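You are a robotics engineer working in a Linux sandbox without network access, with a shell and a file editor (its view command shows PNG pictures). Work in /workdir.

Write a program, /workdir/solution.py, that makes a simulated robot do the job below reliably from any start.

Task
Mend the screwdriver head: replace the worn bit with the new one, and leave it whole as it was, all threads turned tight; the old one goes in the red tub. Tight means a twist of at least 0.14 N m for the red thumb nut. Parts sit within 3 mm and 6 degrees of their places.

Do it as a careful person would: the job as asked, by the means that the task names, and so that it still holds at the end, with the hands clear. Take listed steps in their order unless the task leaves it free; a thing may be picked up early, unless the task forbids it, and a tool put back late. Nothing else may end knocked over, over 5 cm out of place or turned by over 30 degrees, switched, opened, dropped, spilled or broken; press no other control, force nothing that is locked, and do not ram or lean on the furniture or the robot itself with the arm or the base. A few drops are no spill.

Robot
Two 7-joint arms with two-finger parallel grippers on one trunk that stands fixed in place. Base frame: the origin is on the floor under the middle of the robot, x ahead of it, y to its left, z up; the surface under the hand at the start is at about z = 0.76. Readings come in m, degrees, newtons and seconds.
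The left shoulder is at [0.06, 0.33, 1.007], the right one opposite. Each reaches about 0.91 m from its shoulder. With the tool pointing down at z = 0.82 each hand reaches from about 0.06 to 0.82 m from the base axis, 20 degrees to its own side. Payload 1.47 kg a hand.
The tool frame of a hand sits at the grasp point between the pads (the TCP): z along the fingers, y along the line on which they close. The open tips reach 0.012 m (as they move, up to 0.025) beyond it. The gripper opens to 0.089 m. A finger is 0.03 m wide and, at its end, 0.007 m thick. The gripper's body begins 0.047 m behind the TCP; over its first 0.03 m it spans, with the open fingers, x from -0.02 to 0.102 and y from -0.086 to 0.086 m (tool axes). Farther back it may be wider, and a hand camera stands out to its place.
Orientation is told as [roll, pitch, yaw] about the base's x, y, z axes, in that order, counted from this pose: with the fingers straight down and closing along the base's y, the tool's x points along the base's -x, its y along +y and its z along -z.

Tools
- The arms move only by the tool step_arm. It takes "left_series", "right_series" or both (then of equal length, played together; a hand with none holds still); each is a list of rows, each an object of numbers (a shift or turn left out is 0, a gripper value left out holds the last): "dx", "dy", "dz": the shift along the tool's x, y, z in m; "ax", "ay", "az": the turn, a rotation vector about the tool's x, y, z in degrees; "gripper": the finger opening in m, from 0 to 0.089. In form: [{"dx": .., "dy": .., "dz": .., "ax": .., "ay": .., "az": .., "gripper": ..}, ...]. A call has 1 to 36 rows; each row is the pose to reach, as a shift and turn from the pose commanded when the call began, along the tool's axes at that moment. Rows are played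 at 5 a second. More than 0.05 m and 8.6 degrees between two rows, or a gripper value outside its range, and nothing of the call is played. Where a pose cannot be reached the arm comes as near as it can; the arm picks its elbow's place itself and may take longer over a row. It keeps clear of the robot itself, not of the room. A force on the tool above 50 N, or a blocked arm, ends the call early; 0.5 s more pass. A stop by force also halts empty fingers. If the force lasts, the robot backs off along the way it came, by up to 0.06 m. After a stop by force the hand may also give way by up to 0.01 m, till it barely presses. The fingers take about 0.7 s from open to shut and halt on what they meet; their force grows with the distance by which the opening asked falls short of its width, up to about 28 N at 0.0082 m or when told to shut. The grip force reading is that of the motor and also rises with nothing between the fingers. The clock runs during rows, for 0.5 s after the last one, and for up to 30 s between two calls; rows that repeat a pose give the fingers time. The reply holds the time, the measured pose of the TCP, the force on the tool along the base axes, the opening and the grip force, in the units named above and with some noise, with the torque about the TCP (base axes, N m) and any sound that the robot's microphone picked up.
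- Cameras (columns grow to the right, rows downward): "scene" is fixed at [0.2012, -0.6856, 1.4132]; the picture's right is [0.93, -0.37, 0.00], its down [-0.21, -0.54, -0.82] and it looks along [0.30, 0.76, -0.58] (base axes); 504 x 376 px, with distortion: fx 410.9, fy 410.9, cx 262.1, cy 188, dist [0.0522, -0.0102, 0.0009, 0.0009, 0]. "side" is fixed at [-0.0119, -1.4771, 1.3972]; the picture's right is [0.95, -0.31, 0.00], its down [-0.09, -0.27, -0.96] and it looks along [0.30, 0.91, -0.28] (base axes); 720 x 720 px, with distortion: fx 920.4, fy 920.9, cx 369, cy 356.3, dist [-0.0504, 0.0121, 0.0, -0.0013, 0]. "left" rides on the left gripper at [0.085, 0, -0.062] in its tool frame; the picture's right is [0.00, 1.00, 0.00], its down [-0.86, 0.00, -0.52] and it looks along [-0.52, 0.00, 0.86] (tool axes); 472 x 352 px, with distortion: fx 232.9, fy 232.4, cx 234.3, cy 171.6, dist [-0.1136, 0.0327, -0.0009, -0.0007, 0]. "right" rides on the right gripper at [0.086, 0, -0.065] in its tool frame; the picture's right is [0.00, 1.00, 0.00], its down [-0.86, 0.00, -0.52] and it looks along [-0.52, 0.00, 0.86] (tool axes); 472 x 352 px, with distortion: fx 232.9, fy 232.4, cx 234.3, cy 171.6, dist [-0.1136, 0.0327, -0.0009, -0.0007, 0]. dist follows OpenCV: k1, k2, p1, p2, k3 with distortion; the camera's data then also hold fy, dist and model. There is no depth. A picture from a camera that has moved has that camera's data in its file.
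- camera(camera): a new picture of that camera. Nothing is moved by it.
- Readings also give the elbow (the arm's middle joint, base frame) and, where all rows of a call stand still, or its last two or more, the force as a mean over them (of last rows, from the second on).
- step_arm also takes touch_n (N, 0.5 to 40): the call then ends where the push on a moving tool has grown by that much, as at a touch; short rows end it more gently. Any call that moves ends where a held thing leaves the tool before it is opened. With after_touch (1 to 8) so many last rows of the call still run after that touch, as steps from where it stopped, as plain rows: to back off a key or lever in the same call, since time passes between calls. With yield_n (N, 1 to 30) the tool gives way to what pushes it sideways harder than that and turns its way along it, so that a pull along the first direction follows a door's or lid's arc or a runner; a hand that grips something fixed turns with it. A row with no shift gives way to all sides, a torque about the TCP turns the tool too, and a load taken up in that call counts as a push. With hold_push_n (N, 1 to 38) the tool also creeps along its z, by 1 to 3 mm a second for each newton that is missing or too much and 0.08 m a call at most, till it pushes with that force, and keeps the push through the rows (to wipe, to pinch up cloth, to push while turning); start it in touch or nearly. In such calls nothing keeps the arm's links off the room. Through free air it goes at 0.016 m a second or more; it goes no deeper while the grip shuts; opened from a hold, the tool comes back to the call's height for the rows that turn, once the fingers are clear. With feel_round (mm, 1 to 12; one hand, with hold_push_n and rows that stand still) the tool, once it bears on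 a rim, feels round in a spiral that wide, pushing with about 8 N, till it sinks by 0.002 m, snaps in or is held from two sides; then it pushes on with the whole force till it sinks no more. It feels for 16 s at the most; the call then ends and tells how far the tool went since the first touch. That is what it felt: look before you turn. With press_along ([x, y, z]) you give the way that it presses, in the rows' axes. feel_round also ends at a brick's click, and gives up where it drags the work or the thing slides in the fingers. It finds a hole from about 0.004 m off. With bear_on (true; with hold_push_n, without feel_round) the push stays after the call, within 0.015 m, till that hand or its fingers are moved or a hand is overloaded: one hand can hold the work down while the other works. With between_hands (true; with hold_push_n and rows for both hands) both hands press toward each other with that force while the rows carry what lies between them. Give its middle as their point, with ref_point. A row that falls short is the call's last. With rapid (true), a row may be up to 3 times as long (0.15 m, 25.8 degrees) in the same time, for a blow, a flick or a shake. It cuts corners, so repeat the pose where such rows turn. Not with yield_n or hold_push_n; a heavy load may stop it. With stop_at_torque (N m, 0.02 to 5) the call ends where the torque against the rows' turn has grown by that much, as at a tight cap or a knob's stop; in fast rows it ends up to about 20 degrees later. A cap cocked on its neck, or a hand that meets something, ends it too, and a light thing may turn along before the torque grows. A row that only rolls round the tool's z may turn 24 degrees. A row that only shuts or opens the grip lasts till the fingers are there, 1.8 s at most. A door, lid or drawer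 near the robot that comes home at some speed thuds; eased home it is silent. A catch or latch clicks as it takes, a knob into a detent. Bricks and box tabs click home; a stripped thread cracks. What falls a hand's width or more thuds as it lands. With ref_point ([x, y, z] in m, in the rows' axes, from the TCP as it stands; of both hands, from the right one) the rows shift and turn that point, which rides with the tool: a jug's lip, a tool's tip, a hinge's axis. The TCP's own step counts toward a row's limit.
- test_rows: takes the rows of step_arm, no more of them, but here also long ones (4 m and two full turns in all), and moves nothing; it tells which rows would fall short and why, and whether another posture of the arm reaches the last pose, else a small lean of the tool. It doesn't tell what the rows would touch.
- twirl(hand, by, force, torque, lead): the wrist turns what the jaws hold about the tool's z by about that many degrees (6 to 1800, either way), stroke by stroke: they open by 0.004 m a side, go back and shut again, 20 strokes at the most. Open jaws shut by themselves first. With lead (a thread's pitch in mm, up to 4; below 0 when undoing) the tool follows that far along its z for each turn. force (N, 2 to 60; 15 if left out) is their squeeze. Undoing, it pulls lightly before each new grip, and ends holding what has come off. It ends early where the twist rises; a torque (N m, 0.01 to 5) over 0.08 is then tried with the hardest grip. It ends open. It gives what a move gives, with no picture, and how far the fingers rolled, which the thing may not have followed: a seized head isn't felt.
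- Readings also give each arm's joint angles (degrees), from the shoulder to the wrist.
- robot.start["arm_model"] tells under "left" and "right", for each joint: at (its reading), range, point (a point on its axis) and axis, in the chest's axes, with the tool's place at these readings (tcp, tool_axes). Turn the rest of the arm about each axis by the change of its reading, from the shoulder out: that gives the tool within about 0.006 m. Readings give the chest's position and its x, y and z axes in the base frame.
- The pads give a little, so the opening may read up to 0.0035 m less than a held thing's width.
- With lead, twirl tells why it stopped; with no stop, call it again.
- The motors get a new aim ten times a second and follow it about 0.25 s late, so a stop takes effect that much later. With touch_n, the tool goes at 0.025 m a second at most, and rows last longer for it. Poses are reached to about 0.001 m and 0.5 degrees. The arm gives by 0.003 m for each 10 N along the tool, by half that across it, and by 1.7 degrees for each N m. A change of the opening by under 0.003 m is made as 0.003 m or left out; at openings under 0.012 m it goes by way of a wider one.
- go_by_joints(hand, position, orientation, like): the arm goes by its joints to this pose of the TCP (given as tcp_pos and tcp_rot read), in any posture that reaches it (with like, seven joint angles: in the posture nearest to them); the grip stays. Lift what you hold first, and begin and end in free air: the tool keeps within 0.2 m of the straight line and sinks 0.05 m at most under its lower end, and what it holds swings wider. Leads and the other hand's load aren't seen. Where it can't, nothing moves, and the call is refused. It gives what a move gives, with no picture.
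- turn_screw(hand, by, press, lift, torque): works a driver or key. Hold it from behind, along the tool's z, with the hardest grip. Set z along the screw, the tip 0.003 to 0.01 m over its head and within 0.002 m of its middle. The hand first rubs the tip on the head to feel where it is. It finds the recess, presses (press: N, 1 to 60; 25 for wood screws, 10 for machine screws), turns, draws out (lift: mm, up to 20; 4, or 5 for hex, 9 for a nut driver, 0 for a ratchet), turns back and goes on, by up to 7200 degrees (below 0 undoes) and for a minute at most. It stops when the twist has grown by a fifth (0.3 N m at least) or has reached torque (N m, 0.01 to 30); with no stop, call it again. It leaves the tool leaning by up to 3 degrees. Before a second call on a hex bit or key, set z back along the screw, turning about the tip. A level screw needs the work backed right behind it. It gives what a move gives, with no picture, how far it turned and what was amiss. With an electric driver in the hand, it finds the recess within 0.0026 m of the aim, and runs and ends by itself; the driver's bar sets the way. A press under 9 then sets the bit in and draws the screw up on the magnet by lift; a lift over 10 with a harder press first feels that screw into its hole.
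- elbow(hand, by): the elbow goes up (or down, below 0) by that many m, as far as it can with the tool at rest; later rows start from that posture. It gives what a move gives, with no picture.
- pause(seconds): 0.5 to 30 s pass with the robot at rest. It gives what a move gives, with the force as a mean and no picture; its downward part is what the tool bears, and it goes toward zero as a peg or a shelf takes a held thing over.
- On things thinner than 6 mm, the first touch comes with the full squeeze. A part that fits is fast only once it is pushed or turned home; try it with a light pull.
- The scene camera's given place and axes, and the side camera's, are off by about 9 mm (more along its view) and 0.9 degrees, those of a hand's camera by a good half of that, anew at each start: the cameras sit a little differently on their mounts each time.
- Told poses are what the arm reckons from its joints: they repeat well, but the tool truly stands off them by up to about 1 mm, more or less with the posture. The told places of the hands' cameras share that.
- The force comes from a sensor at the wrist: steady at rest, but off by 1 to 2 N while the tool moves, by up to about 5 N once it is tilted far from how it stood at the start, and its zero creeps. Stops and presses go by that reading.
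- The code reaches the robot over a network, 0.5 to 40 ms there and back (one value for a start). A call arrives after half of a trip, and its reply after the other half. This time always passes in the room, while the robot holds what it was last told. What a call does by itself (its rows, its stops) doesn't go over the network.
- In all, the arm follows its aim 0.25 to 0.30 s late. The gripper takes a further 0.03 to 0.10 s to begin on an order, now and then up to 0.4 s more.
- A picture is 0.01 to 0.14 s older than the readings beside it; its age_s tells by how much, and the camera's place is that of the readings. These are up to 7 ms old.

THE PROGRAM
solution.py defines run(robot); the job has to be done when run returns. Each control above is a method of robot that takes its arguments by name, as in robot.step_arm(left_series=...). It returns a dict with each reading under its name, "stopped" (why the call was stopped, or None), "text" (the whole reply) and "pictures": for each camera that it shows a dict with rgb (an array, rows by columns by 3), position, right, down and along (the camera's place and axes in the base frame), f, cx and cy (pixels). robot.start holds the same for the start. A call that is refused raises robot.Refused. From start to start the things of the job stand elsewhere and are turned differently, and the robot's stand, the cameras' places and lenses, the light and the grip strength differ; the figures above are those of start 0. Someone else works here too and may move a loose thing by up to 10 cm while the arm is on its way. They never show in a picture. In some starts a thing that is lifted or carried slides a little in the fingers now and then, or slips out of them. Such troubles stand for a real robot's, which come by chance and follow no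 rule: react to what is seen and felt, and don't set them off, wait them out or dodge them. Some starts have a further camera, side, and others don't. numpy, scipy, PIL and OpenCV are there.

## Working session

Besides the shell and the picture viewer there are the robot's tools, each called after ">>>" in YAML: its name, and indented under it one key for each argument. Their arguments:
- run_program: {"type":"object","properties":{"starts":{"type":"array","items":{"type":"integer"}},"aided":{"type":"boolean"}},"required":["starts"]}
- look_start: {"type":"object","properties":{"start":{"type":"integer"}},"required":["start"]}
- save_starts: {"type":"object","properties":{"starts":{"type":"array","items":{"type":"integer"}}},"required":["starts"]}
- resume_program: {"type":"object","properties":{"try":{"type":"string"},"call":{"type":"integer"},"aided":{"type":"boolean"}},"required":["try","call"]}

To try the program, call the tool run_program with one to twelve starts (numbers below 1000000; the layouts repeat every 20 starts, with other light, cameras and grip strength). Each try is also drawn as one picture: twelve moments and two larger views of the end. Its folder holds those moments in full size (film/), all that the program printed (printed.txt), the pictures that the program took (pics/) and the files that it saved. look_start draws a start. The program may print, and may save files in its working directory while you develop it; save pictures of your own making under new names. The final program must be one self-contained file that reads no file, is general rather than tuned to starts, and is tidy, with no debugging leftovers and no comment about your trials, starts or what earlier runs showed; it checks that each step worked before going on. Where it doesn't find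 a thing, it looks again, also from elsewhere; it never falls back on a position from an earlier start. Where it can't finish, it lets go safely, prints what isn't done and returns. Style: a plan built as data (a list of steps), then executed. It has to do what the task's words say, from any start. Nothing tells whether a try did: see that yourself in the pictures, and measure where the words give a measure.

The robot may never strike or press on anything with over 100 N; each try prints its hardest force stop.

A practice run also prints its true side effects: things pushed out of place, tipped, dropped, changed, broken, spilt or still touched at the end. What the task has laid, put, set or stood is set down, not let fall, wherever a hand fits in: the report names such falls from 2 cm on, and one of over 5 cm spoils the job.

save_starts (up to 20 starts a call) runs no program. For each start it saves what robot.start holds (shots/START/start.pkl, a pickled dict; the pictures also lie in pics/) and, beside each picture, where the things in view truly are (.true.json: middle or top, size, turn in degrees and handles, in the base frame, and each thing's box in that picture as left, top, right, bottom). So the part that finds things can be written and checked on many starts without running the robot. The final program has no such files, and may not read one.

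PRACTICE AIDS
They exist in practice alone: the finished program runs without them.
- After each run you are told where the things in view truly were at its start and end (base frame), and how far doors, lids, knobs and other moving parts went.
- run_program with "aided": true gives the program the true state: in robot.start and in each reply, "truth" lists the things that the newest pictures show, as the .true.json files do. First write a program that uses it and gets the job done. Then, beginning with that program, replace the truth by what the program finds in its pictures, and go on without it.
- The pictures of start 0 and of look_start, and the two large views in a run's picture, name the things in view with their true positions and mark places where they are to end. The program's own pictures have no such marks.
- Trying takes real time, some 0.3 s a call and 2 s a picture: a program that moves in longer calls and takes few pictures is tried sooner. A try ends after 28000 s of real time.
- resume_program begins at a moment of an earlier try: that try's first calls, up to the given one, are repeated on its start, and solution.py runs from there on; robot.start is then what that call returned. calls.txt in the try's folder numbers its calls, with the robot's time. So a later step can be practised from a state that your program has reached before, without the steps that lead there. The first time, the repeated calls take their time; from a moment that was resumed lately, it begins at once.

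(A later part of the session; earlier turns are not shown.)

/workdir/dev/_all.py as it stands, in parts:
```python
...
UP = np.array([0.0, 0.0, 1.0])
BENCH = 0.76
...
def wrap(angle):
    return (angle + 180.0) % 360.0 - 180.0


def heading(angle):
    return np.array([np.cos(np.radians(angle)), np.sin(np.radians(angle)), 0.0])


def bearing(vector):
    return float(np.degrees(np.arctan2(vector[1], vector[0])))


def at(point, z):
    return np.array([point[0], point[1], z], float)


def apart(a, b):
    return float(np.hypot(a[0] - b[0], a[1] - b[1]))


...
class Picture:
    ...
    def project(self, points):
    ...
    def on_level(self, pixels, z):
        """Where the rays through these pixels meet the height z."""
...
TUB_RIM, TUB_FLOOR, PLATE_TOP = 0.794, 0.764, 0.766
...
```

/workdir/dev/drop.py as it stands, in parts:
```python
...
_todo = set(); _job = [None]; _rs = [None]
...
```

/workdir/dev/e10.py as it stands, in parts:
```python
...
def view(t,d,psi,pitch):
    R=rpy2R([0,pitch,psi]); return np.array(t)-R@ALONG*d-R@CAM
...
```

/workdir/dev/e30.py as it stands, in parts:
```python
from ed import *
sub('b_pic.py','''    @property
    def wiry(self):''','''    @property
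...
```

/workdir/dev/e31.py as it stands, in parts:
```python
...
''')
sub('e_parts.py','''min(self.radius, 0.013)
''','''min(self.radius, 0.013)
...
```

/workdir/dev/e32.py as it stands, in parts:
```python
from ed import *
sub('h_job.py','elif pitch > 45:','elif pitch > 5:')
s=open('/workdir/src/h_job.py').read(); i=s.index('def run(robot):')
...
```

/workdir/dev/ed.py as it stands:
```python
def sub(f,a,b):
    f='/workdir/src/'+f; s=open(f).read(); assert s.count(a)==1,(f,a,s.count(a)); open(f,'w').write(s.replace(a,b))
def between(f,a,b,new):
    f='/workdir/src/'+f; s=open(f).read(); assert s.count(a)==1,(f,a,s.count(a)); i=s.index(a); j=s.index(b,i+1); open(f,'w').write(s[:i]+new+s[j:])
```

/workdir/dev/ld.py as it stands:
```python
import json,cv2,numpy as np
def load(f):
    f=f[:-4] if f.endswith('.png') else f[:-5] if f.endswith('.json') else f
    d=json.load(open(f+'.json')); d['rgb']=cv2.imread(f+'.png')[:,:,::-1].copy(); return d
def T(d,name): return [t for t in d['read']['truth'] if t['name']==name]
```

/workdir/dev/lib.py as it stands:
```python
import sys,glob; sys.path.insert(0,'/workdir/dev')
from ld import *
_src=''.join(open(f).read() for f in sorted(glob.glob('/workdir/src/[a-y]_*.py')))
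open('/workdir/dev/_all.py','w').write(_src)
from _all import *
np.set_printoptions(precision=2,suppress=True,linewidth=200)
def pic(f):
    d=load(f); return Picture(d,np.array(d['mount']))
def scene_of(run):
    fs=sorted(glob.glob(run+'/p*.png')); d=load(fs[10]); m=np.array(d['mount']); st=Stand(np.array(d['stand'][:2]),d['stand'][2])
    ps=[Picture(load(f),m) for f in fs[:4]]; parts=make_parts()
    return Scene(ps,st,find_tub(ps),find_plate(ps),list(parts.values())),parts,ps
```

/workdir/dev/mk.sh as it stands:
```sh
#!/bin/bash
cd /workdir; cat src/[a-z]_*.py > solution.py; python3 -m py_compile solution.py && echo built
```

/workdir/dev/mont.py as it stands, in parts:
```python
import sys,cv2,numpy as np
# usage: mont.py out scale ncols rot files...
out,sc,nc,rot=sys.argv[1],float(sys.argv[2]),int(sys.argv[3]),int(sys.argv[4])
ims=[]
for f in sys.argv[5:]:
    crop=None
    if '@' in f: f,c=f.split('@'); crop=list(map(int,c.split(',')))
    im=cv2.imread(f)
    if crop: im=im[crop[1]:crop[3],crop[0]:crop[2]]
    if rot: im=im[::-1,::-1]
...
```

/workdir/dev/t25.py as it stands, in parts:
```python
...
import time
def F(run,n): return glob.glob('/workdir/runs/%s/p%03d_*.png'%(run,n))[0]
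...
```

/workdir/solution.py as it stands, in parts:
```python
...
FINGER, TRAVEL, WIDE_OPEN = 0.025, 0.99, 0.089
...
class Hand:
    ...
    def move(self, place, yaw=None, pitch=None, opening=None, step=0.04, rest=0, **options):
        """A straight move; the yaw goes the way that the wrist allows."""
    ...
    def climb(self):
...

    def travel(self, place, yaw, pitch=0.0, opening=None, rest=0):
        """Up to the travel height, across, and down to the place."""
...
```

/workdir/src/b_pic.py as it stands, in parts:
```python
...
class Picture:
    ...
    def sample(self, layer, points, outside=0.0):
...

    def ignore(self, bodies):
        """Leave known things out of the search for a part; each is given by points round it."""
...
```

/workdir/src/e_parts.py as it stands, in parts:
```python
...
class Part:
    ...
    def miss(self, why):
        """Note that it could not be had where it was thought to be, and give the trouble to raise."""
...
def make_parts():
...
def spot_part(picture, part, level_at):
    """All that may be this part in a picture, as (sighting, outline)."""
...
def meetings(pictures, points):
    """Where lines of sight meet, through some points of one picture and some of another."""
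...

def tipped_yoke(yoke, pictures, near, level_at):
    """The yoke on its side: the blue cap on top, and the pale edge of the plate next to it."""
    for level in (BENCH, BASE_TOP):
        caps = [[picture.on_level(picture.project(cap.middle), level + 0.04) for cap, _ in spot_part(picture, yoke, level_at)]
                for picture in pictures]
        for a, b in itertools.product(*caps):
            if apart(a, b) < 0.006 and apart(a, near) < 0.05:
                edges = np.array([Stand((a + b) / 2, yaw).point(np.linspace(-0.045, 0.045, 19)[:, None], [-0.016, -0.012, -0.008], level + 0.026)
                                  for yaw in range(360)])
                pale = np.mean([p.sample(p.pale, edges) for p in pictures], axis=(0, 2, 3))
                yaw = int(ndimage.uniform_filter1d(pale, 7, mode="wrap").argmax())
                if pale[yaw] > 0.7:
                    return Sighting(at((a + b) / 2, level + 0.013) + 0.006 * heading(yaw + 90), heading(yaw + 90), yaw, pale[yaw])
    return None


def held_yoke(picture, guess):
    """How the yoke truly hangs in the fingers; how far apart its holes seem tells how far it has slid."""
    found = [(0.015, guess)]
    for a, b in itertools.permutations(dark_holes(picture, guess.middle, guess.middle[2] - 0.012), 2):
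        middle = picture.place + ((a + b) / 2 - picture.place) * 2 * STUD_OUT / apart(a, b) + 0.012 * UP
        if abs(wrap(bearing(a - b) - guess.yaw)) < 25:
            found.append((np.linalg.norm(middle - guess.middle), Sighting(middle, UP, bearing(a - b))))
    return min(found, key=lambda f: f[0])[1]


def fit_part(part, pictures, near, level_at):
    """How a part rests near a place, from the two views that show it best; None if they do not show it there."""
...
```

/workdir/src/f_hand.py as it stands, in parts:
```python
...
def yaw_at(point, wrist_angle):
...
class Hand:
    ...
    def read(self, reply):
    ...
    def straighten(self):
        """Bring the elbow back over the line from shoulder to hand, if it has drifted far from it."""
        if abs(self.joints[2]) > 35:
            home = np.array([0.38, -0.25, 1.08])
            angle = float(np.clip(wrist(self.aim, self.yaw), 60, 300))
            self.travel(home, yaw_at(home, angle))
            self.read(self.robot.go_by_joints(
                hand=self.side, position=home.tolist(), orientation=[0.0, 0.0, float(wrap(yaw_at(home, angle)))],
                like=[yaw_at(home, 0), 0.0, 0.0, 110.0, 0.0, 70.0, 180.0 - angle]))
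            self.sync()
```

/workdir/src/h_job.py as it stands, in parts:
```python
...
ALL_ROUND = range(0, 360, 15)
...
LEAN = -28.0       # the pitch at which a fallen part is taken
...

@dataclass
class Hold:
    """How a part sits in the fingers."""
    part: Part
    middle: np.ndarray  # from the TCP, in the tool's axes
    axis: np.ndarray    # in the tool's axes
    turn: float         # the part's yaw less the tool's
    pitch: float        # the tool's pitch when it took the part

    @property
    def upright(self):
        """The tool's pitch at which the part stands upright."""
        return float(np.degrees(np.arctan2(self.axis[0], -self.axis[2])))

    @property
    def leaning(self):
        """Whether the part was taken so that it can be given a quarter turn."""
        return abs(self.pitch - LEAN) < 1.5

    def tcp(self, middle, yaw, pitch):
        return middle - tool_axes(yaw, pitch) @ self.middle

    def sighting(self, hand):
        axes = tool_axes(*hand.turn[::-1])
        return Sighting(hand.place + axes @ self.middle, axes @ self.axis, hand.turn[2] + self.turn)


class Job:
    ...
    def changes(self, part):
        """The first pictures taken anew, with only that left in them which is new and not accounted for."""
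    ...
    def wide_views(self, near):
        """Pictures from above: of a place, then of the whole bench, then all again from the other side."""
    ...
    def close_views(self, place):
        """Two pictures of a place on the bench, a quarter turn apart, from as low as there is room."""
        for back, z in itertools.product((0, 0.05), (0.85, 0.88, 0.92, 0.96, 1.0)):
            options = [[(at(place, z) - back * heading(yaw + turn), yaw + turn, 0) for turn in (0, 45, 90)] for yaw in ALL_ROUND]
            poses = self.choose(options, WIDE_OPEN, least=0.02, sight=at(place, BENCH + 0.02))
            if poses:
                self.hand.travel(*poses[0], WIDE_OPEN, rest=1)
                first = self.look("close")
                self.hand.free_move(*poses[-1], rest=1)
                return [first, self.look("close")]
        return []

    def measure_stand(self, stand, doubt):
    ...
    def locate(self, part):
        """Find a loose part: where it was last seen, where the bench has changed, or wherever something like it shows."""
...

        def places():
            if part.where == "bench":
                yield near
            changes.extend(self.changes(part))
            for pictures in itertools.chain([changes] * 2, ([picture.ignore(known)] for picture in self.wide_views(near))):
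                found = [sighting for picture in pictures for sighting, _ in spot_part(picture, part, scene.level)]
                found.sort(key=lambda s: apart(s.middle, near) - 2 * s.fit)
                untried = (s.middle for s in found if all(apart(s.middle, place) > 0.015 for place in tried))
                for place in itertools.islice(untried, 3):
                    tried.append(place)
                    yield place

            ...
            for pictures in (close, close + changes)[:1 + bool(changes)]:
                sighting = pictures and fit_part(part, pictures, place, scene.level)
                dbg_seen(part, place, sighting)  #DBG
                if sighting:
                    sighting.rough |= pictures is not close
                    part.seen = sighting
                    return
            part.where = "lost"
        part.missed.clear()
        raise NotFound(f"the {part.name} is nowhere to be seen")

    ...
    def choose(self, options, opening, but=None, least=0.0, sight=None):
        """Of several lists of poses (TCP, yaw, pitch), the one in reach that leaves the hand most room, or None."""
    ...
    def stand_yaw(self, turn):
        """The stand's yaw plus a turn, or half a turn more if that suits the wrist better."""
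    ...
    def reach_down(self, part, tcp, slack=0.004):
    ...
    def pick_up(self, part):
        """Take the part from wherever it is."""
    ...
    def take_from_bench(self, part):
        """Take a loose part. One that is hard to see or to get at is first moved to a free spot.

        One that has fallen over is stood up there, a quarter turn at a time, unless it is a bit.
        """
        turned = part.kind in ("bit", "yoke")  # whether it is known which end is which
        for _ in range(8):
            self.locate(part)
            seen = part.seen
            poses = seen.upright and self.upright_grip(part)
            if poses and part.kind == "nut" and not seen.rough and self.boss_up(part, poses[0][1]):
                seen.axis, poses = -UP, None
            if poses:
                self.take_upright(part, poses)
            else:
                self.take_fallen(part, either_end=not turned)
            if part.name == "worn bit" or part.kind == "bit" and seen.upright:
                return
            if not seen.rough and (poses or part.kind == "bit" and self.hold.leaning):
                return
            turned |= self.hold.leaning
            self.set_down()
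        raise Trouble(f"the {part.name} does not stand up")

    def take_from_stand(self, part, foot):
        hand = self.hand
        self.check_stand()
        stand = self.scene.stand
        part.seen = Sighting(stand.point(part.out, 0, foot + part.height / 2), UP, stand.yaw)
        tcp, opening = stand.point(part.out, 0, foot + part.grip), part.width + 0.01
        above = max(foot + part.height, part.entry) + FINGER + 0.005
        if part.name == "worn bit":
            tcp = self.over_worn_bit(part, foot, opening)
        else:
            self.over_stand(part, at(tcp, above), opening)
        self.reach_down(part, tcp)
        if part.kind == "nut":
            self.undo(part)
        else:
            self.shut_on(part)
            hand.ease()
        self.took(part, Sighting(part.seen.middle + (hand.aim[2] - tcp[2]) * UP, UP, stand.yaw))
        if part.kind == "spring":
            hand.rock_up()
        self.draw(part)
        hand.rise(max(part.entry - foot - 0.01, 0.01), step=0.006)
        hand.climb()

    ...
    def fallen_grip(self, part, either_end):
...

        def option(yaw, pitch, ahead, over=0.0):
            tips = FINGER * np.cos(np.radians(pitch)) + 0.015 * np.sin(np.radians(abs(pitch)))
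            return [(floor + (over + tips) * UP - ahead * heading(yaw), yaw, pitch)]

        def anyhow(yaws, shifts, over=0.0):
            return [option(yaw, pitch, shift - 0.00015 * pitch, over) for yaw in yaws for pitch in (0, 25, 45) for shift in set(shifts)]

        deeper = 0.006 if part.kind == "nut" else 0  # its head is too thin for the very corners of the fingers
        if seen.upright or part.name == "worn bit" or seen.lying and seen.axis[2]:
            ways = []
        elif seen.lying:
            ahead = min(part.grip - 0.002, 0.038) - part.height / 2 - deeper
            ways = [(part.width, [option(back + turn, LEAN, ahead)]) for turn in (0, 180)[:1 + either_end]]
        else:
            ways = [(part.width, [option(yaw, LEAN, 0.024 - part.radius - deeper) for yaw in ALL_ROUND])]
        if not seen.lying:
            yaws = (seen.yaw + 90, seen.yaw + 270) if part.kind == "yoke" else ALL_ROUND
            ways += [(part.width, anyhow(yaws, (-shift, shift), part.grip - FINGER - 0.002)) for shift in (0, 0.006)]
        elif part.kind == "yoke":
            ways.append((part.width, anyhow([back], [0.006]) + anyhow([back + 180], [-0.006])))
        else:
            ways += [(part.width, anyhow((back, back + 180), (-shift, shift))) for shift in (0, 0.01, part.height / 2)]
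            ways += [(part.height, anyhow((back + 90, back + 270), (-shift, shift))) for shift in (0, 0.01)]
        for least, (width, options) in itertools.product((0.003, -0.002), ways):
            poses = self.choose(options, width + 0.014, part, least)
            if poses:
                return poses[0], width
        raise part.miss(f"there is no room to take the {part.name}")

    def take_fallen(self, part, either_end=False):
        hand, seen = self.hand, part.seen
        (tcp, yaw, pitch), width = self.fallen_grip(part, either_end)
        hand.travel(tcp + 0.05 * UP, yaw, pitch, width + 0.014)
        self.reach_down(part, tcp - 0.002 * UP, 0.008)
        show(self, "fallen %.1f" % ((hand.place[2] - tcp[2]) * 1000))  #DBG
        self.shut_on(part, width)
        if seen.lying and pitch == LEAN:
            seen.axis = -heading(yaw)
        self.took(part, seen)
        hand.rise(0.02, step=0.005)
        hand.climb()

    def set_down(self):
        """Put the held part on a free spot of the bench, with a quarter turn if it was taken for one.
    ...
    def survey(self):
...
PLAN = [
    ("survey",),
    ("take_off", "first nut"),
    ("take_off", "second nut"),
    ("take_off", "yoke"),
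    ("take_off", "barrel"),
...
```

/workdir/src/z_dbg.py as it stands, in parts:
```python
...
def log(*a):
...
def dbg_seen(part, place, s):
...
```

```bash
cd /workdir/dev; cat > e33.py <<'E'
from ed import *
between('e_parts.py','def tipped_yoke(','def held_yoke(','''def tipped_yoke(yoke, pictures, near, level_at):
    """The yoke fallen over: its blue cap, and beside that the face of its plate that is then uppermost."""
    caps = meetings(pictures, [[cap.middle for cap, _ in spot_part(picture, yoke, level_at)] for picture in pictures])
    along, across = (grid.ravel() for grid in np.meshgrid(np.linspace(-0.048, 0.048, 21), np.linspace(-0.9, 0.9, 4)))
    side, bottom = np.c_[along, 0 * along - 0.013, 0.006 * (across + 1)], np.c_[along, 0.013 * across, 0 * along]
    turns, found = Rotation.from_rotvec(np.arange(360)[:, None] * UP, degrees=True).as_matrix(), []
    for cap, up in itertools.product((cap for cap in caps if apart(cap, near) < 0.06), YOKE_RESTS):
        poses = turns @ Rotation.from_rotvec(np.cross(up, UP) / np.hypot(*up[:2]) * np.arccos(up[2])).as_matrix()
        lowest = cap[2] + min((np.vstack([bottom, yoke.height * UP]) - YOKE_CAP) @ up)
        if abs(lowest - (level_at(cap) or BENCH)) > 0.009:
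            continue
        faces = cap + ((bottom if up[0] else side) - YOKE_CAP) @ poses.transpose(0, 2, 1)
        cover = np.mean([picture.sample(picture.grey, faces) for picture in pictures], axis=(0, 2))
        best = ndimage.uniform_filter1d(cover, 7, mode="wrap").argmax()
        pose, nose = poses[best], bearing(poses[best][:, 2])
        root = cap + pose @ (0.012 * UP - YOKE_CAP)
        if up[0]:
            found.append(Sighting(root, -UP, bearing(pose[:, 1]) - 90, cover[best]))
        else:
            middle = at(root, (level_at(root) or BENCH) + 0.013) + 0.012 * heading(nose)
            found.append(Sighting(middle, heading(nose), nose - 90, cover[best]))
    return max((sighting for sighting in found if sighting.fit > 0.6), key=lambda sighting: sighting.fit, default=None)


''')
sub('e_parts.py','''@dataclass
class Sighting:''','''# In the yoke's own axes: where its blue cap is, and which way is up when it rests on its side or on its nose.
YOKE_CAP = np.array([0.0, -0.027, 0.018])
YOKE_RESTS = np.array([(0, -1, 0), (0, -0.94, -0.34), (0.58, 0, -0.81), (-0.58, 0, -0.81), (0.34, 0.66, -0.67), (-0.34, 0.66, -0.67)])


@dataclass
class Sighting:''')
sub('b_pic.py','''    @property
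    def green(self):''','''    @property
    def grey(self):
        return (self.r > 75) & (self.r > 0.85 * self.g) & ~self.reddish

    @property
    def green(self):''')
between('h_job.py','        def places():','        part.missed.clear()','''        def places(pictures, count):
            found = [sighting for picture in pictures for sighting, _ in spot_part(picture, part, scene.level)]
            found.sort(key=lambda s: apart(s.middle, near) - 2 * s.fit)
            untried = (s.middle for s in found if all(apart(s.middle, place) > 0.015 for place in tried))
            for place in itertools.islice(untried, count):
                tried.append(place)
                yield place

        def rounds():
            if part.where == "bench":
                yield [near]
            changes.extend(self.changes(part))
            yield places(changes, 6)
            for picture in self.wide_views(near):
                yield places([picture.ignore(known)], 3)

        for candidates in rounds():
            rough = []
            for place in candidates:
                part.where, part.seen.middle = "bench", at(place, BENCH + part.height / 2)
                close = [picture.ignore(known) for picture in self.close_views(place)]
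                sighting = close and fit_part(part, close, place, scene.level)
                dbg_seen(part, place, sighting)  #DBG
                if sighting:
                    part.seen = sighting
                    return
                rough.append(changes and fit_part(part, close + changes, place, scene.level))
                part.where = "lost"
            if any(rough):
                part.where, part.seen = "bench", max(filter(None, rough), key=lambda s: s.fit)
                part.seen.rough = True
                dbg_seen(part, part.seen.middle, part.seen)  #DBG
                return
''')
sub('f_hand.py','''            self.read(self.robot.go_by_joints(
                hand=self.side, position=home.tolist(), orientation=[0.0, 0.0, float(wrap(yaw_at(home, angle)))],
                like=[yaw_at(home, 0), 0.0, 0.0, 110.0, 0.0, 70.0, 180.0 - angle]))
''','''            with contextlib.suppress(self.robot.Refused):
                self.read(self.robot.go_by_joints(
                    hand=self.side, position=home.tolist(), orientation=[0.0, 0.0, float(wrap(yaw_at(home, angle)))],
                    like=[yaw_at(home, 0), 0.0, 0.0, 110.0, 0.0, 70.0, 180.0 - angle]))
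''')
sub('h_job.py','tcp - 0.002 * UP, 0.008)','tcp - 0.002 * UP, 0.01)')
sub('h_job.py','for shift in (0, 0.006)]','for shift in (0, 0.006, 0.011)]')
E
python3 e33.py; cat > t34.py <<'E'
from lib import *
import re
from t25 import F
seen=set()
for lg in sorted(glob.glob('/workdir/runs/0[12]*/log.txt')):
    run=lg.split('/')[-2]; L=open(lg).read().split('\n')
    for i,l in enumerate(L):
        m=re.search(r'seen yoke at \[\s*(\S+)\s+(\S+)\s*\].*true (\[.*\]) (\S+) (\d+)$',l)
        if m and int(m.group(5))>20 and 'close' in L[i-1] and 'close' in L[i-2]:
            key=(run,m.group(3),round(float(m.group(1)),2),round(float(m.group(2)),2))
            if key in seen or sum(k[:2]==key[:2] for k in seen)>=2: continue
            seen.add(key); n=int(L[i-2].split()[1][1:4]); ps=[pic(F(run,n+k)) for k in (0,1)]; tr=eval(m.group(3))
            s=tipped_yoke(make_parts()['yoke'],ps,np.array([float(m.group(1)),float(m.group(2))]),lambda p:TUB_FLOOR if tr[2]>0.785 else BENCH)
            print(run,n,tr,m.group(4),m.group(5),'->',s and ((s.middle*1000).round(),s.axis[2],round(wrap(s.yaw)),round(float(s.fit),2)))
E
python3 t34.py | sed 's/array//; s/np.float64//'
```

```text
019_start2 46 [0.409, -0.362, 0.786] -110.0 91 -> (([ 408., -360.,  777.]), (0.0), -112, 0.77)
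019_start2 50 [0.409, -0.362, 0.786] -110.0 91 -> None
028_start2 53 [0.298, -0.093, 0.771] -81.0 132 -> None
028_start2 59 [0.298, -0.093, 0.771] -81.0 132 -> None
029_start1 43 [0.402, -0.186, 0.78] -49.0 144 -> None
029_start1 45 [0.402, -0.186, 0.78] -49.0 144 -> (([ 392., -191.,  794.]), (-1.0), 144, 0.8)
029_start13 40 [0.394, -0.302, 0.781] -147.0 90 -> (([ 392., -300.,  773.]), (0.0), -147, 0.75)
029_start13 53 [0.394, -0.302, 0.781] -147.0 90 -> (([ 392., -300.,  773.]), (0.0), -147, 0.78)
029_start13 79 [0.394, -0.301, 0.781] -146.0 90 -> (([ 393., -299.,  773.]), (0.0), -146, 0.76)
029_start13 82 [0.543, -0.008, 0.781] -146.0 90 -> (([542.,  -6., 773.]), (0.0), -146, 0.73)
029_start3 46 [0.379, -0.075, 0.776] -106.0 109 -> (([382., -76., 773.]), (0.0), -106, 0.83)
029_start3 49 [0.317, -0.038, 0.776] 20.0 109 -> (([320., -43., 773.]), (0.0), 23, 0.82)
029_start3 62 [0.317, -0.038, 0.776] 20.0 109 -> (([316., -35., 773.]), (0.0), 20, 0.89)
029_start7 95 [0.413, -0.422, 0.776] -160.0 109 -> (([ 410., -417.,  773.]), (0.0), -163, 0.81)
029_start7 108 [0.412, -0.422, 0.776] -160.0 109 -> (([ 409., -417.,  773.]), (0.0), -163, 0.82)
029_start7 121 [0.411, -0.423, 0.776] -161.0 109 -> (([ 408., -417.,  773.]), (0.0), -161, 0.77)
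029_start7 134 [0.41, -0.423, 0.776] -162.0 109 -> (([ 407., -418.,  773.]), (0.0), -160, 0.79)
```

```bash
cd /workdir/dev; cat > t35.py <<'E'
from lib import *
from t25 import F
y=make_parts()['yoke']
for run,n,tr,yaw,tilt in (('019_start2',46,[0.409,-0.362,0.786],-110,90),('029_start13',40,[0.394,-0.302,0.781],-147,90),('029_start13',82,[0.543,-0.008,0.781],-146,90),('029_start3',46,[0.379,-0.075,0.776],-106,109),('029_start3',62,[0.317,-0.038,0.776],20,109),('029_start7',95,[0.413,-0.422,0.776],-160,109)):
    ps=[pic(F(run,n+k)) for k in (0,1)]
    R=Rotation.from_euler('xz',[-tilt,yaw],degrees=True).as_matrix()
    print(run,[((c-tr)@R+[0,-0.0085,0.024])*1000 for c in meetings(ps,[[c.middle for c,_ in spot_part(p,y,lambda p:BENCH)] for p in ps]) if apart(c,tr)<0.05])
E
python3 t35.py; cd ../runs; C=96,0,376,260; python3 ../dev/mont.py /tmp/m.png 0.75 6 0 028_start2/p05[349]_close.png 028_start2/p060_close.png 019_start2/p05[01]_close.png >/dev/null; python3 ../dev/mont.py /tmp/m.png 0.75 6 0 028_start2/p053_close.png@$C 028_start2/p054_close.png@$C 028_start2/p059_close.png@$C 028_start2/p060_close.png@$C 019_start2/p050_close.png@$C 019_start2/p051_close.png@$C
```

```text
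019_start2 [array([ -1.18, -26.73,  16.18])]
029_start13 [array([  0.58, -27.2 ,  15.38])]
029_start13 [array([ -0.29, -28.  ,  16.04])]
029_start3 [array([ -0.13, -26.36,  15.21])]
029_start3 [array([  0.19, -27.68,  13.92])]
029_start7 [array([  1.01, -26.15,  14.41])]
```

View /tmp/m.png

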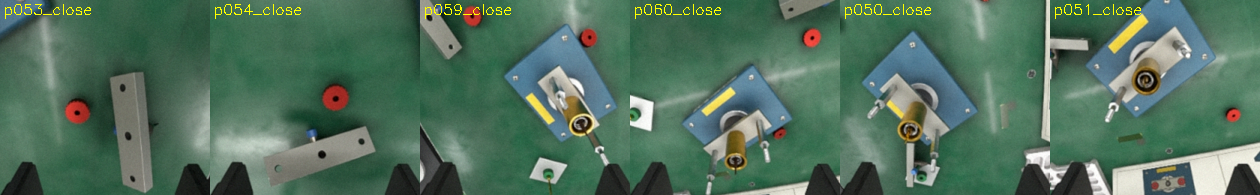

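```bash
cd /workdir/dev; cat > e34.py <<'E'
from ed import *
between('e_parts.py','def tipped_yoke(','def held_yoke(','''def tipped_yoke(yoke, pictures, near, level_at):
    """The yoke fallen over: its blue cap, and beside that the face of its plate that is then uppermost."""
    caps = [(picture, cap.middle) for picture in pictures for cap, _ in spot_part(picture, yoke, level_at) if apart(cap.middle, near) < 0.06]
    along, across = (grid.ravel() for grid in np.meshgrid(np.linspace(-0.048, 0.048, 21), np.linspace(-0.9, 0.9, 4)))
    side, bottom = np.c_[along, 0 * along - 0.013, 0.006 * (across + 1)], np.c_[along, 0.013 * across, 0 * along]
    turns, found = Rotation.from_rotvec(np.arange(360)[:, None] * UP, degrees=True).as_matrix(), []
    for (picture, cap), up in itertools.product(caps, YOKE_RESTS):
        level, on_nose = level_at(cap), up[0] != 0
        cap = picture.on_level(picture.project(cap), level + max((YOKE_CAP - np.vstack([bottom, yoke.height * UP])) @ up))
        poses = turns @ Rotation.from_rotvec(np.cross(up, UP) / np.hypot(*up[:2]) * np.arccos(up[2])).as_matrix()
        faces = cap + ((bottom if on_nose else side) - YOKE_CAP) @ poses.transpose(0, 2, 1)
        cover = np.mean([view.sample(view.grey, faces) for view in pictures], axis=(0, 2))
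        best = ndimage.uniform_filter1d(cover, 7, mode="wrap").argmax()
        root, nose = cap + poses[best] @ (0.012 * UP - YOKE_CAP), bearing(poses[best][:, 2])
        if on_nose:
            found.append(Sighting(at(root, level + 0.024), -UP, bearing(poses[best][:, 1]) - 90, cover[best]))
        else:
            found.append(Sighting(at(root, level + 0.013) + 0.012 * heading(nose), heading(nose), nose - 90, cover[best]))
    return max((sighting for sighting in found if sighting.fit > 0.6), key=lambda sighting: sighting.fit, default=None)


''')
sub('e_parts.py','-0.027, 0.018])','-0.027, 0.015])')
E
python3 e34.py; python3 t34.py | sed 's/array//; s/np.float64//; s/[(),]//g'
```

```text
019_start2 46 [0.409 -0.362 0.786] -110.0 91 -> [ 409. -362.  777.] 0.0 -111 0.86
019_start2 50 [0.409 -0.362 0.786] -110.0 91 -> None
028_start2 53 [0.298 -0.093 0.771] -81.0 132 -> [298. -98. 784.] -1.0 119 0.91
028_start2 59 [0.298 -0.093 0.771] -81.0 132 -> [ 459. -226.  784.] -1.0 -66 0.78
029_start1 43 [0.402 -0.186 0.78] -49.0 144 -> [ 389. -189.  784.] -1.0 134 0.86
029_start1 45 [0.402 -0.186 0.78] -49.0 144 -> [ 390. -190.  784.] -1.0 133 0.96
029_start13 40 [0.394 -0.302 0.781] -147.0 90 -> [ 393. -302.  773.] 0.0 -147 0.83
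029_start13 53 [0.394 -0.302 0.781] -147.0 90 -> [ 394. -302.  773.] 0.0 -147 0.84
029_start13 79 [0.394 -0.301 0.781] -146.0 90 -> [ 394. -301.  773.] 0.0 -146 0.86
029_start13 82 [0.543 -0.008 0.781] -146.0 90 -> [543.  -8. 773.] 0.0 -146 0.88
029_start3 46 [0.379 -0.075 0.776] -106.0 109 -> [376. -74. 773.] 0.0 -106 0.98
029_start3 49 [0.317 -0.038 0.776] 20.0 109 -> [319. -40. 773.] 0.0 19 0.97
029_start3 62 [0.317 -0.038 0.776] 20.0 109 -> [318. -41. 773.] 0.0 19 0.99
029_start7 95 [0.413 -0.422 0.776] -160.0 109 -> [ 410. -420.  773.] 0.0 -160 0.97
029_start7 108 [0.412 -0.422 0.776] -160.0 109 -> [ 409. -420.  773.] 0.0 -161 0.97
029_start7 121 [0.411 -0.423 0.776] -161.0 109 -> [ 409. -420.  773.] 0.0 -161 0.95
029_start7 134 [0.41 -0.423 0.776] -162.0 109 -> [ 408. -420.  773.] 0.0 -162 0.96
```

```bash
cd /workdir/dev; cat > e35.py <<'E'
from ed import *
sub('e_parts.py','''for cap, _ in spot_part(picture, yoke, level_at) if apart(cap.middle, near) < 0.06]''','''for cap, _ in spot_part(picture, yoke, level_at)
            if apart(cap.middle, near) < 0.06 and level_at(cap.middle) in (BENCH, TUB_FLOOR)]''')
sub('h_job.py','''            seen = part.seen
            poses = seen.upright''','''            seen = part.seen
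            if part.kind == "yoke" and seen.axis[2] < 0:
                self.tip_over(part)
                continue
            poses = seen.upright''')
sub('h_job.py','''    def take_from_stand(self''','''    def tip_over(self, yoke):
        """Nudge the yoke off its nose onto its side, with the closed fingers."""
        hand, seen = self.hand, yoke.seen
        start, end = (seen.middle + ahead * heading(seen.yaw + 90) + over * UP for ahead, over in ((-0.05, 0.008), (0.012, 0.03)))
        poses = self.choose([[(tcp, seen.yaw + turn, 0) for tcp in (start, end)] for turn in (0, 180)], 0.0, yoke, -0.002)
        if not poses:
            raise yoke.miss("there is no room to turn the yoke over")
        hand.travel(start + 0.08 * UP, poses[0][1], opening=0.0)
        self.reach_down(yoke, start)
        hand.move(end, step=0.003, touch_n=6)
        hand.climb()

    def take_from_stand(self''')
sub('h_job.py','''        def option(yaw, pitch, ahead, over=0.0):''','''        def option(yaw, pitch, ahead, offset=0.0):''')
sub('h_job.py','(floor + (over + tips) * UP - ahead','(floor + offset + tips * UP - ahead')
sub('h_job.py','def anyhow(yaws, shifts, over=0.0)','def anyhow(yaws, shifts, offset=0.0)')
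sub('h_job.py','0.00015 * pitch, over)','0.00015 * pitch, offset)')
sub('h_job.py','part.grip - FINGER - 0.002))','(part.grip - FINGER - 0.002) * UP))')
sub('h_job.py','''            ways.append((part.width, anyhow([back], [0.006]) + anyhow([back + 180], [-0.006])))
''','''            ways.append((0.012, anyhow((back + 90, back + 270), (-0.036, 0.036), 0.008 * UP - 0.018 * seen.axis)))  # by its plate
''')
sub('h_job.py','''        self.reach_down(part, tcp - 0.002 * UP, 0.01)
''','''        self.reach_down(part, tcp - 0.002 * UP, 0.01)
        if part.kind == "yoke" and pitch == LEAN:  # up to its plate, where the nose is thickest
            hand.move(hand.aim + 0.004 * heading(yaw) + 0.002 * UP, step=0.002)
''')
E
python3 e35.py; ./mk.sh; cat > yk.py <<'E'

def run(robot):
    job = Job(robot); job.hand.climb(); job.survey()
    T = {}
    import glob
    for f in sorted(glob.glob("p0*.json")):
        for t in _json.load(open(f))["read"]["truth"]:
            if "centre" in t: T[(t["name"], tuple(np.round(t["centre"], 2)))] = t
    nuts = [t for t in T.values() if "nut" in t["name"]]
    for n in ("first nut", "second nut"):
        p = job.parts[n]; p.where = "tub"
        if nuts: p.where, p.seen = "bench", Sighting(np.array(nuts.pop()["centre"]), UP)
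    y = job.parts["yoke"]; c = [t["centre"] for t in T.values() if "yoke" in t["name"]]
    y.where, y.seen = "bench", Sighting(np.array(c[0] if c else [0.4, -0.2, 0.78]), UP)
    job.pick_up(y); job.set_down(); job.locate(y)
E
cd ..; cat dev/yk.py >> solution.py; for r in 029_start1 028_start2 029_start7 029_start13; do t=$(grep -A1 "OPENED on yoke" runs/$r/log.txt | grep -o " t[0-9]* " | head -1 | tr -d ' t'); awk -v t=$t -v r=$r '$2>t+3{print r, $0; exit}' runs/$r/calls.txt; done
```

```text
built
029_start1 246 363.2 s step_arm
028_start2 276 406.4 s step_arm
029_start7 384 536.2 s step_arm
029_start13 226 330.0 s step_arm
```

>>> resume_program:
  try: "029_start1"
  call: 246
  aided: true

```text
start 1: the program ran to its end; ended at 498 s after 110 calls; force stops 0; side effects: none; picture: runs/030_start1/film.png
truly, at the start (base frame, m): service stand middle [0.568, -0.207, 0.83], turned -116.0 degrees; new bit middle [0.514, -0.379, 0.8], turned -91.0 degrees; brass barrel middle [0.568, -0.207, 0.848], turned -116.0 degrees; nose yoke middle [0.56, -0.203, 0.897], turned -116.0 degrees; red thumb nut middle [0.586, -0.171, 0.891], turned -116.0 degrees; red thumb nut middle [0.55, -0.243, 0.891], turned -116.0 degrees; head scrap top [0.472, 0.163, 0.764], turned -102.0 degrees; red tub middle [0.472, 0.163, 0.777], turned -102.0 degrees; green bit stand middle [0.514, -0.379, 0.769], turned -91.0 degrees; tape strip middle [0.629, -0.256, 0.76], turned -89.0 degrees; round sticker middle [0.673, -0.191, 0.76], turned -18.0 degrees
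truly, at the end (base frame, m): service stand middle [0.568, -0.207, 0.83], turned -116.0 degrees; new bit middle [0.514, -0.379, 0.8], turned -91.0 degrees; brass barrel middle [0.568, -0.207, 0.848], turned -116.0 degrees; nose yoke middle [0.373, -0.27, 0.784], turned -141.0 degrees; red thumb nut middle [0.431, -0.121, 0.766], turned -110.0 degrees; red thumb nut middle [0.516, -0.055, 0.766], turned -87.0 degrees; head scrap top [0.472, 0.163, 0.764], turned -102.0 degrees; green bit stand middle [0.514, -0.379, 0.769], turned -91.0 degrees; tape strip middle [0.629, -0.256, 0.76], turned -89.0 degrees; round sticker middle [0.673, -0.191, 0.76], turned -18.0 degrees; torn foam tray middle [0.728, -0.408, 0.767], turned -92.0 degrees; auto-feed screwdriver middle [0.585, -0.585, 0.782], turned -138.0 degrees; screwdriver trigger middle [0.546, -0.637, 0.803], turned to -0.0 degrees (shut 0.0, open 3.0); screwdriver direction switch middle [0.498, -0.675, 0.8], slid to -0.004 (shut -0.004, open 0.004); clear screw tube middle [0.607, -0.631, 0.823]; screwdriver head leaflet middle [0.791, -0.091, 0.893], turned -86.0 degrees
truly, parts that move: separator door turns from 0 (shut) to 110 (open) degrees: 0 at the start, 0 to 0 on the way, 0 at the end; vibration dial turns from -110 (shut) to 110 (open) degrees: -0 at the start, -0 to -0 on the way, -0 at the end; screwdriver trigger turns from 0 (shut) to 3 (open) degrees: -0 at the start, -0 to -0 on the way, -0 at the end; screwdriver direction switch slides from -4 (shut) to 4 (open) mm: -4 at the start, -4 to -4 on the way, -4 at the end
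```

>>> resume_program:
  try: "028_start2"
  call: 276
  aided: true

```text
start 2: the program crashed; ended at 455 s after 41 calls; force stops 0; side effects: none; picture: runs/031_start2/film.png
truly, at the start (base frame, m): service stand middle [0.451, -0.238, 0.83], turned -65.0 degrees; new bit middle [0.397, -0.403, 0.8], turned -123.0 degrees; brass barrel middle [0.451, -0.238, 0.848], turned -65.0 degrees; nose yoke middle [0.443, -0.242, 0.897], turned -65.0 degrees; red thumb nut middle [0.434, -0.202, 0.891], turned -65.0 degrees; red thumb nut middle [0.468, -0.275, 0.891], turned -65.0 degrees; head scrap top [0.434, 0.128, 0.764], turned -68.0 degrees; red tub middle [0.434, 0.128, 0.777], turned -68.0 degrees; green bit stand middle [0.397, -0.403, 0.769], turned -123.0 degrees; screwdriver head leaflet middle [0.738, -0.16, 0.893], turned -91.0 degrees; separator door middle [0.654, -0.666, 0.974], turned to 0.0 degrees (shut 0.0, open 110.0); round sticker middle [0.622, -0.247, 0.76], turned -21.0 degrees; module holder middle [0.557, 0.263, 0.775], turned -88.0 degrees; vibration dial middle [0.646, -0.733, 1.068], turned to -0.0 degrees (shut -110.0, open 110.0)
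truly, at the end (base frame, m): service stand middle [0.451, -0.238, 0.83], turned -65.0 degrees; new bit middle [0.397, -0.403, 0.8], turned -123.0 degrees; brass barrel middle [0.451, -0.238, 0.848], turned -65.0 degrees; nose yoke middle [0.298, -0.093, 0.771], turned -81.0 degrees; red thumb nut middle [0.355, -0.11, 0.766], turned 120.0 degrees; red thumb nut middle [0.494, -0.173, 0.768], turned -117.0 degrees; worn bit middle [0.451, -0.239, 0.859], turned -65.0 degrees; head scrap top [0.434, 0.128, 0.764], turned -68.0 degrees; red tub middle [0.434, 0.128, 0.777], turned -68.0 degrees; green bit stand middle [0.397, -0.403, 0.769], turned -123.0 degrees; tape strip middle [0.575, -0.31, 0.76], turned -91.0 degrees; round sticker middle [0.622, -0.247, 0.76], turned -21.0 degrees; screwdriver head leaflet middle [0.738, -0.16, 0.893], turned -91.0 degrees; module holder middle [0.557, 0.263, 0.775], turned -88.0 degrees
truly, parts that move: separator door turns from 0 (shut) to 110 (open) degrees: 0 at the start, 0 to 0 on the way, 0 at the end; vibration dial turns from -110 (shut) to 110 (open) degrees: -0 at the start, -0 to -0 on the way, -0 at the end; test button slides from 0 (shut) to 2 (open) mm: -0 at the start, -0 to -0 on the way, -0 at the end; screwdriver trigger turns from 0 (shut) to 3 (open) degrees: -0 at the start, -0 to -0 on the way, -0 at the end; counter reset button slides from 0 (shut) to 2 (open) mm: -0 at the start, -0 to -0 on the way, -0 at the end; screwdriver direction switch slides from -4 (shut) to 4 (open) mm: -4 at the start, -4 to -4 on the way, -4 at the end; tester power switch turns from -24 (shut) to 24 (open) degrees: -24 at the start, -24 to -24 on the way, -24 at the end
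Traceback (most recent call last):
  File "solution.py", line 1745, in run
    job.pick_up(y); job.set_down(); job.locate(y)
    ~~~~~~~~~~~^^^
  File "solution.py", line 1244, in pick_up
    self.take_from_bench(part)
    ~~~~~~~~~~~~~~~~~~~~^^^^^^
  File "solution.py", line 1264, in take_from_bench
    self.tip_over(part)
    ~~~~~~~~~~~~~^^^^^^
  File "solution.py", line 1287, in tip_over
    raise yoke.miss("there is no room to turn the yoke over")
<run_path>.Trouble: there is no room to turn the yoke over
```

>>> resume_program:
  try: "029_start13"
  call: 226
  aided: true

```text
start 13: the program crashed; ended at 415 s after 66 calls; force stops 0; side effects: none; picture: runs/032_start13/film.png
truly, at the start (base frame, m): service stand middle [0.42, -0.146, 0.83], turned -126.0 degrees; new bit middle [0.481, -0.439, 0.8], turned -87.0 degrees; brass barrel middle [0.42, -0.146, 0.848], turned -126.0 degrees; nose yoke middle [0.414, -0.141, 0.897], turned -126.0 degrees; red thumb nut middle [0.444, -0.114, 0.891], turned -126.0 degrees; red thumb nut middle [0.397, -0.178, 0.891], turned -126.0 degrees; head scrap top [0.441, 0.116, 0.764], turned -85.0 degrees; red tub middle [0.441, 0.116, 0.777], turned -85.0 degrees
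truly, at the end (base frame, m): service stand middle [0.42, -0.146, 0.83], turned -126.0 degrees; new bit middle [0.481, -0.439, 0.8], turned -87.0 degrees; return spring middle [0.42, -0.146, 0.861], turned -126.0 degrees; brass barrel middle [0.42, -0.146, 0.848], turned -126.0 degrees; nose yoke middle [0.401, -0.444, 0.781], turned -150.0 degrees; red thumb nut middle [0.51, -0.28, 0.766], turned -138.0 degrees; red thumb nut middle [0.414, -0.307, 0.766], turned -145.0 degrees; head scrap top [0.441, 0.116, 0.764], turned -85.0 degrees; green bit stand middle [0.481, -0.439, 0.769], turned -87.0 degrees; auto-feed screwdriver middle [0.545, -0.648, 0.782], turned -144.0 degrees; screwdriver trigger middle [0.5, -0.697, 0.803], turned to -0.0 degrees (shut 0.0, open 3.0); screwdriver direction switch middle [0.449, -0.73, 0.8], slid to -0.004 (shut -0.004, open 0.004); clear screw tube middle [0.562, -0.696, 0.823]; tape strip middle [0.619, -0.325, 0.76], turned -94.0 degrees; torn foam tray middle [0.704, -0.486, 0.767], turned -97.0 degrees; round sticker middle [0.67, -0.264, 0.76], turned -24.0 degrees
truly, parts that move: separator door turns from 0 (shut) to 110 (open) degrees: 0 at the start, 0 to 0 on the way, 0 at the end; vibration dial turns from -110 (shut) to 110 (open) degrees: -0 at the start, -0 to -0 on the way, -0 at the end; screwdriver trigger turns from 0 (shut) to 3 (open) degrees: -0 at the start, -0 to -0 on the way, -0 at the end; feeder power switch turns from -24 (shut) to 24 (open) degrees: 24 at the start, 24 to 24 on the way, 24 at the end; screwdriver direction switch slides from -4 (shut) to 4 (open) mm: -4 at the start, -4 to -4 on the way, -4 at the end; tester power switch turns from -24 (shut) to 24 (open) degrees: -24 at the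 start, -24 to -24 on the way, -24 at the end
Traceback (most recent call last):
  File "solution.py", line 1745, in run
    job.pick_up(y); job.set_down(); job.locate(y)
    ~~~~~~~~~~~^^^
  File "solution.py", line 1244, in pick_up
    self.take_from_bench(part)
    ~~~~~~~~~~~~~~~~~~~~^^^^^^
  File "solution.py", line 1272, in take_from_bench
    self.take_fallen(part, either_end=not turned)
    ~~~~~~~~~~~~~~~~^^^^^^^^^^^^^^^^^^^^^^^^^^^^^
  File "solution.py", line 1419, in take_fallen
    self.reach_down(part, tcp - 0.002 * UP, 0.01)
    ~~~~~~~~~~~~~~~^^^^^^^^^^^^^^^^^^^^^^^^^^^^^^
  File "solution.py", line 1212, in reach_down
    raise part.miss(f"the fingers met something on their way to the {part.name}")
<run_path>.Trouble: the fingers met something on their way to the yoke
```

```bash
cd /workdir; cat > dev/ev.sh <<'E'
#!/bin/bash
# events: ev.sh run pattern [from]
sed -n "/${3:-==}/,\$p" /workdir/runs/$1/log.txt | grep -E "$2" | sed -E 's/array//g; s/np.float(32|64)//g; s/ e \[.*Tz//; s/[],()[]//g; s/ +/ /g; s/stopped in row [0-9]+: //; s/(\.[0-9]{3})[0-9]+/\1/g; s/ 0\.([0-9])/ .\1/g' | cut -c1-150
E
chmod +x dev/ev.sh; for r in runs/03[0-2]_*; do echo $r; dev/ev.sh $(basename $r) "seen|grip|down|TROUBLE" stand; done
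```

```text
runs/030_start1
 seen yoke at .402 -0.186 -> .389 -0.188 .784 -0. -0. -1. -225.0 .85 true .402 -0.186 .78 -49.0 144
 seen yoke at .389 -0.188 -> None true .33 -0.222 .784 -77.0 0
 seen yoke at .311 -0.224 -> .338 -0.219 .784 0. 0. 1. -76.6 .0 true .33 -0.222 .784 -77.0 0
 grip yoke t478 .338 -0.219 .800 -0.1 .0 -166.5 -0.01 w .016
 down yoke -0.1 t488 .378 -0.277 .800 .1 .3 129.5 -0.01 w .016 TOUCH
 seen yoke at .378 -0.277 -> .378 -0.277 .784 0. 0. 1. -140.7 .0 true .373 -0.27 .784 -141.0 0
runs/031_start2
 seen yoke at .298 -0.093 -> .300 -0.098 .784 -0. -0. -1. -243.2 .95 true .298 -0.093 .771 -81.0 132
runs/032_start13
 seen yoke at .394 -0.302 -> .394 -0.302 .773 .54 -0.84 0. -147.0 .8 true .394 -0.302 .781 -147.0 90
 grip yoke t385 .355 -0.307 .790 .0 .1 -146.8 .03 w .012
 down yoke -0.6 t395 .288 -0.474 .79 .1 .3 -145.8 .01 w .012 TOUCH
 seen yoke at .317 -0.454 -> .327 -0.468 .773 .56 -0.83 0. -146.0 .99 true .328 -0.469 .781 -146.0 90
```

```bash
cd /workdir; tail -5 runs/032_start13/calls.txt | cut -c1-200; ls runs/032_start13 runs/032_start13/film; dev/ev.sh 029_start13 "yoke" | tail -7
```

```text
288 408.1 s step_arm
289 409.4 s step_arm
290 410.8 s step_arm
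291 414.4 s step_arm
292 415.4 s step_arm
runs/032_start13:
calls.txt
film
film.png
log.txt
p001_wide.json
p001_wide.png
p002_wide.json
p002_wide.png
p003_wide.json
p003_wide.png
p004_wide.json
p004_wide.png
p005_cal.json
p005_cal.png
p006_cal.json
p006_cal.png
p007_cal.json
p007_cal.png
p008_cal.json
p008_cal.png
p009_cal.json
p009_cal.png
p010_cal.json
p010_cal.png
p011_close.json
p011_close.png
p012_close.json
p012_close.png
p013_spot.json
p013_spot.png
p014_close.json
p014_close.png
p015_close.json
p015_close.png
pics
printed.txt
solution.py

runs/032_start13/film:
00_0s.png
01_25s.png
02_50s.png
03_68s.png
04_90s.png
05_112s.png
06_141s.png
07_186s.png
08_235s.png
09_277s.png
10_344s.png
11_415s.png
 seen yoke at .377 -0.308 -> .392 -0.299 .773 .57 -0.82 0. 215 .81 true .394 -0.302 .781 -147.0 90
 TROUBLE the fingers met something on their way to the yoke t515 .394 -0.300 .795 .0 25.1 125.0 -0.03 w .03 TOUCH
 seen yoke at .377 -0.307 -> .393 -0.299 .773 .56 -0.83 0. 214 .85 true .394 -0.301 .781 -146.0 90
 grip yoke t585 .394 -0.300 .792 -0.1 25.0 124.0 -0.04 w .016
 down yoke -0.2 t596 .543 -0.008 .792 .1 24.8 124.0 .03 w .016 TOUCH
 seen yoke at .542 -0.007 -> .541 -0.006 .773 .54 -0.84 0. 213 .81 true .543 -0.008 .781 -146.0 90
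 TROUBLE the fingers met something on their way to the yoke t616 .549 -0.018 .801 .1 -28.1 123.2 .04 w .029 TOUCH
```

```bash
cd /workdir/dev; cat > e36.py <<'E'
from ed import *
sub('h_job.py','''            if part.kind == "yoke" and seen.axis[2] < 0:
                self.tip_over(part)
                continue
''','''            if part.kind == "yoke" and seen.axis[2] < 0 and self.tip_over(part):
                continue
''')
sub('h_job.py','onto its side, with the closed fingers."""','onto its side with the closed fingers; tell whether there was room for that."""')
sub('h_job.py','''        if not poses:
            raise yoke.miss("there is no room to turn the yoke over")
        hand.travel(start + 0.08 * UP, poses[0][1], opening=0.0)
        self.reach_down(yoke, start)
        hand.move(end, step=0.003, touch_n=6)
        hand.climb()
''','''        if poses:
            hand.travel(start + 0.08 * UP, poses[0][1], opening=0.0)
            self.reach_down(yoke, start)
            hand.move(end, step=0.003, touch_n=6)
            hand.climb()
        return bool(poses)
''')
between('h_job.py','        deeper = 0.006 if part.kind','        for least, (width, options)','''        deeper = 0.006 if part.kind == "nut" else 0  # its head is too thin for the very corners of the fingers
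        along, across, raised = (back, back + 180), (back + 90, back + 270), (part.grip - FINGER - 0.002) * UP
        if part.kind == "yoke" and seen.upright:
            ways = [(part.width, anyhow((seen.yaw + 90, seen.yaw + 270), [0], raised))]
        elif part.kind == "yoke" and seen.lying:  # by its nose, or else by its plate
            ways = [(part.width, [option(back, LEAN, 0.022)]), (0.012, anyhow(across, [-0.036, 0.036], 0.008 * UP - 0.018 * seen.axis))]
        elif part.kind == "yoke":
            ways = [(0.026, anyhow((seen.yaw, seen.yaw + 180), [-0.022, 0.022], 0.008 * UP))]
        elif seen.lying:
            ahead = min(part.grip - 0.002, 0.038) - part.height / 2 - deeper
            flat = part.name != "worn bit" and not seen.axis[2]
            ways = [(part.width, [option(yaw, LEAN, ahead)]) for yaw in along[:1 + either_end] if flat]
            ways += [(part.width, anyhow(along, [-shift, shift])) for shift in (0, 0.01, part.height / 2)]
            ways += [(part.height, anyhow(across, [-shift, shift])) for shift in (0, 0.01)]
        else:
            ways = [] if seen.upright else [(part.width, [option(yaw, LEAN, 0.024 - part.radius - deeper) for yaw in ALL_ROUND])]
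            ways += [(part.width, anyhow(ALL_ROUND, [-shift, shift], raised)) for shift in (0, 0.006, 0.011)]
''')
sub('h_job.py','hand.aim + 0.004 * heading(yaw) + 0.002 * UP','hand.aim + 0.011 * heading(yaw) + 0.002 * UP')
E
python3 e36.py; ./mk.sh; cd ..; cat dev/drop.py >> solution.py; cat >> solution.py <<'E'
TRIES, SEARCHES = 6, 1
SEED, DROPS = 11, []
def again(self, part):
    if not self.hold: self.pick_up(part)
    if _arm[0]:
        _arm[0] = False; _todo.add(part.name)
        self.hand.travel(at(self.scene.stand.middle, TRAVEL), self.stand_yaw(0))
        if part.name in _todo: _todo.discard(part.name)
    self.set_down()
def arm(self, part): _arm[0] = True
_arm = [False]; Job.again, Job.arm = again, arm
STEPS = PLAN[:4] + [("arm", "yoke"), ("again", "yoke")] * 5
E
python3 -m py_compile solution.py; sed -n '/def fallen_grip/,/def set_down/p' src/h_job.py | tail -24
```

```text
built
            ways = [] if seen.upright else [(part.width, [option(yaw, LEAN, 0.024 - part.radius - deeper) for yaw in ALL_ROUND])]
            ways += [(part.width, anyhow(ALL_ROUND, [-shift, shift], raised)) for shift in (0, 0.006, 0.011)]
        for least, (width, options) in itertools.product((0.003, -0.002), ways):
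            poses = self.choose(options, width + 0.014, part, least)
            if poses:
                return poses[0], width
        raise part.miss(f"there is no room to take the {part.name}")

    def take_fallen(self, part, either_end=False):
        hand, seen = self.hand, part.seen
        (tcp, yaw, pitch), width = self.fallen_grip(part, either_end)
        hand.travel(tcp + 0.05 * UP, yaw, pitch, width + 0.014)
        self.reach_down(part, tcp - 0.002 * UP, 0.01)
        if part.kind == "yoke" and pitch == LEAN:  # up to its plate, where the nose is thickest
            hand.move(hand.aim + 0.011 * heading(yaw) + 0.002 * UP, step=0.002)
        show(self, "fallen %.1f" % ((hand.place[2] - tcp[2]) * 1000))  #DBG
        self.shut_on(part, width)
        if seen.lying and pitch == LEAN:
            seen.axis = -heading(yaw)
        self.took(part, seen)
        hand.rise(0.02, step=0.005)
        hand.climb()

    def set_down(self):
```

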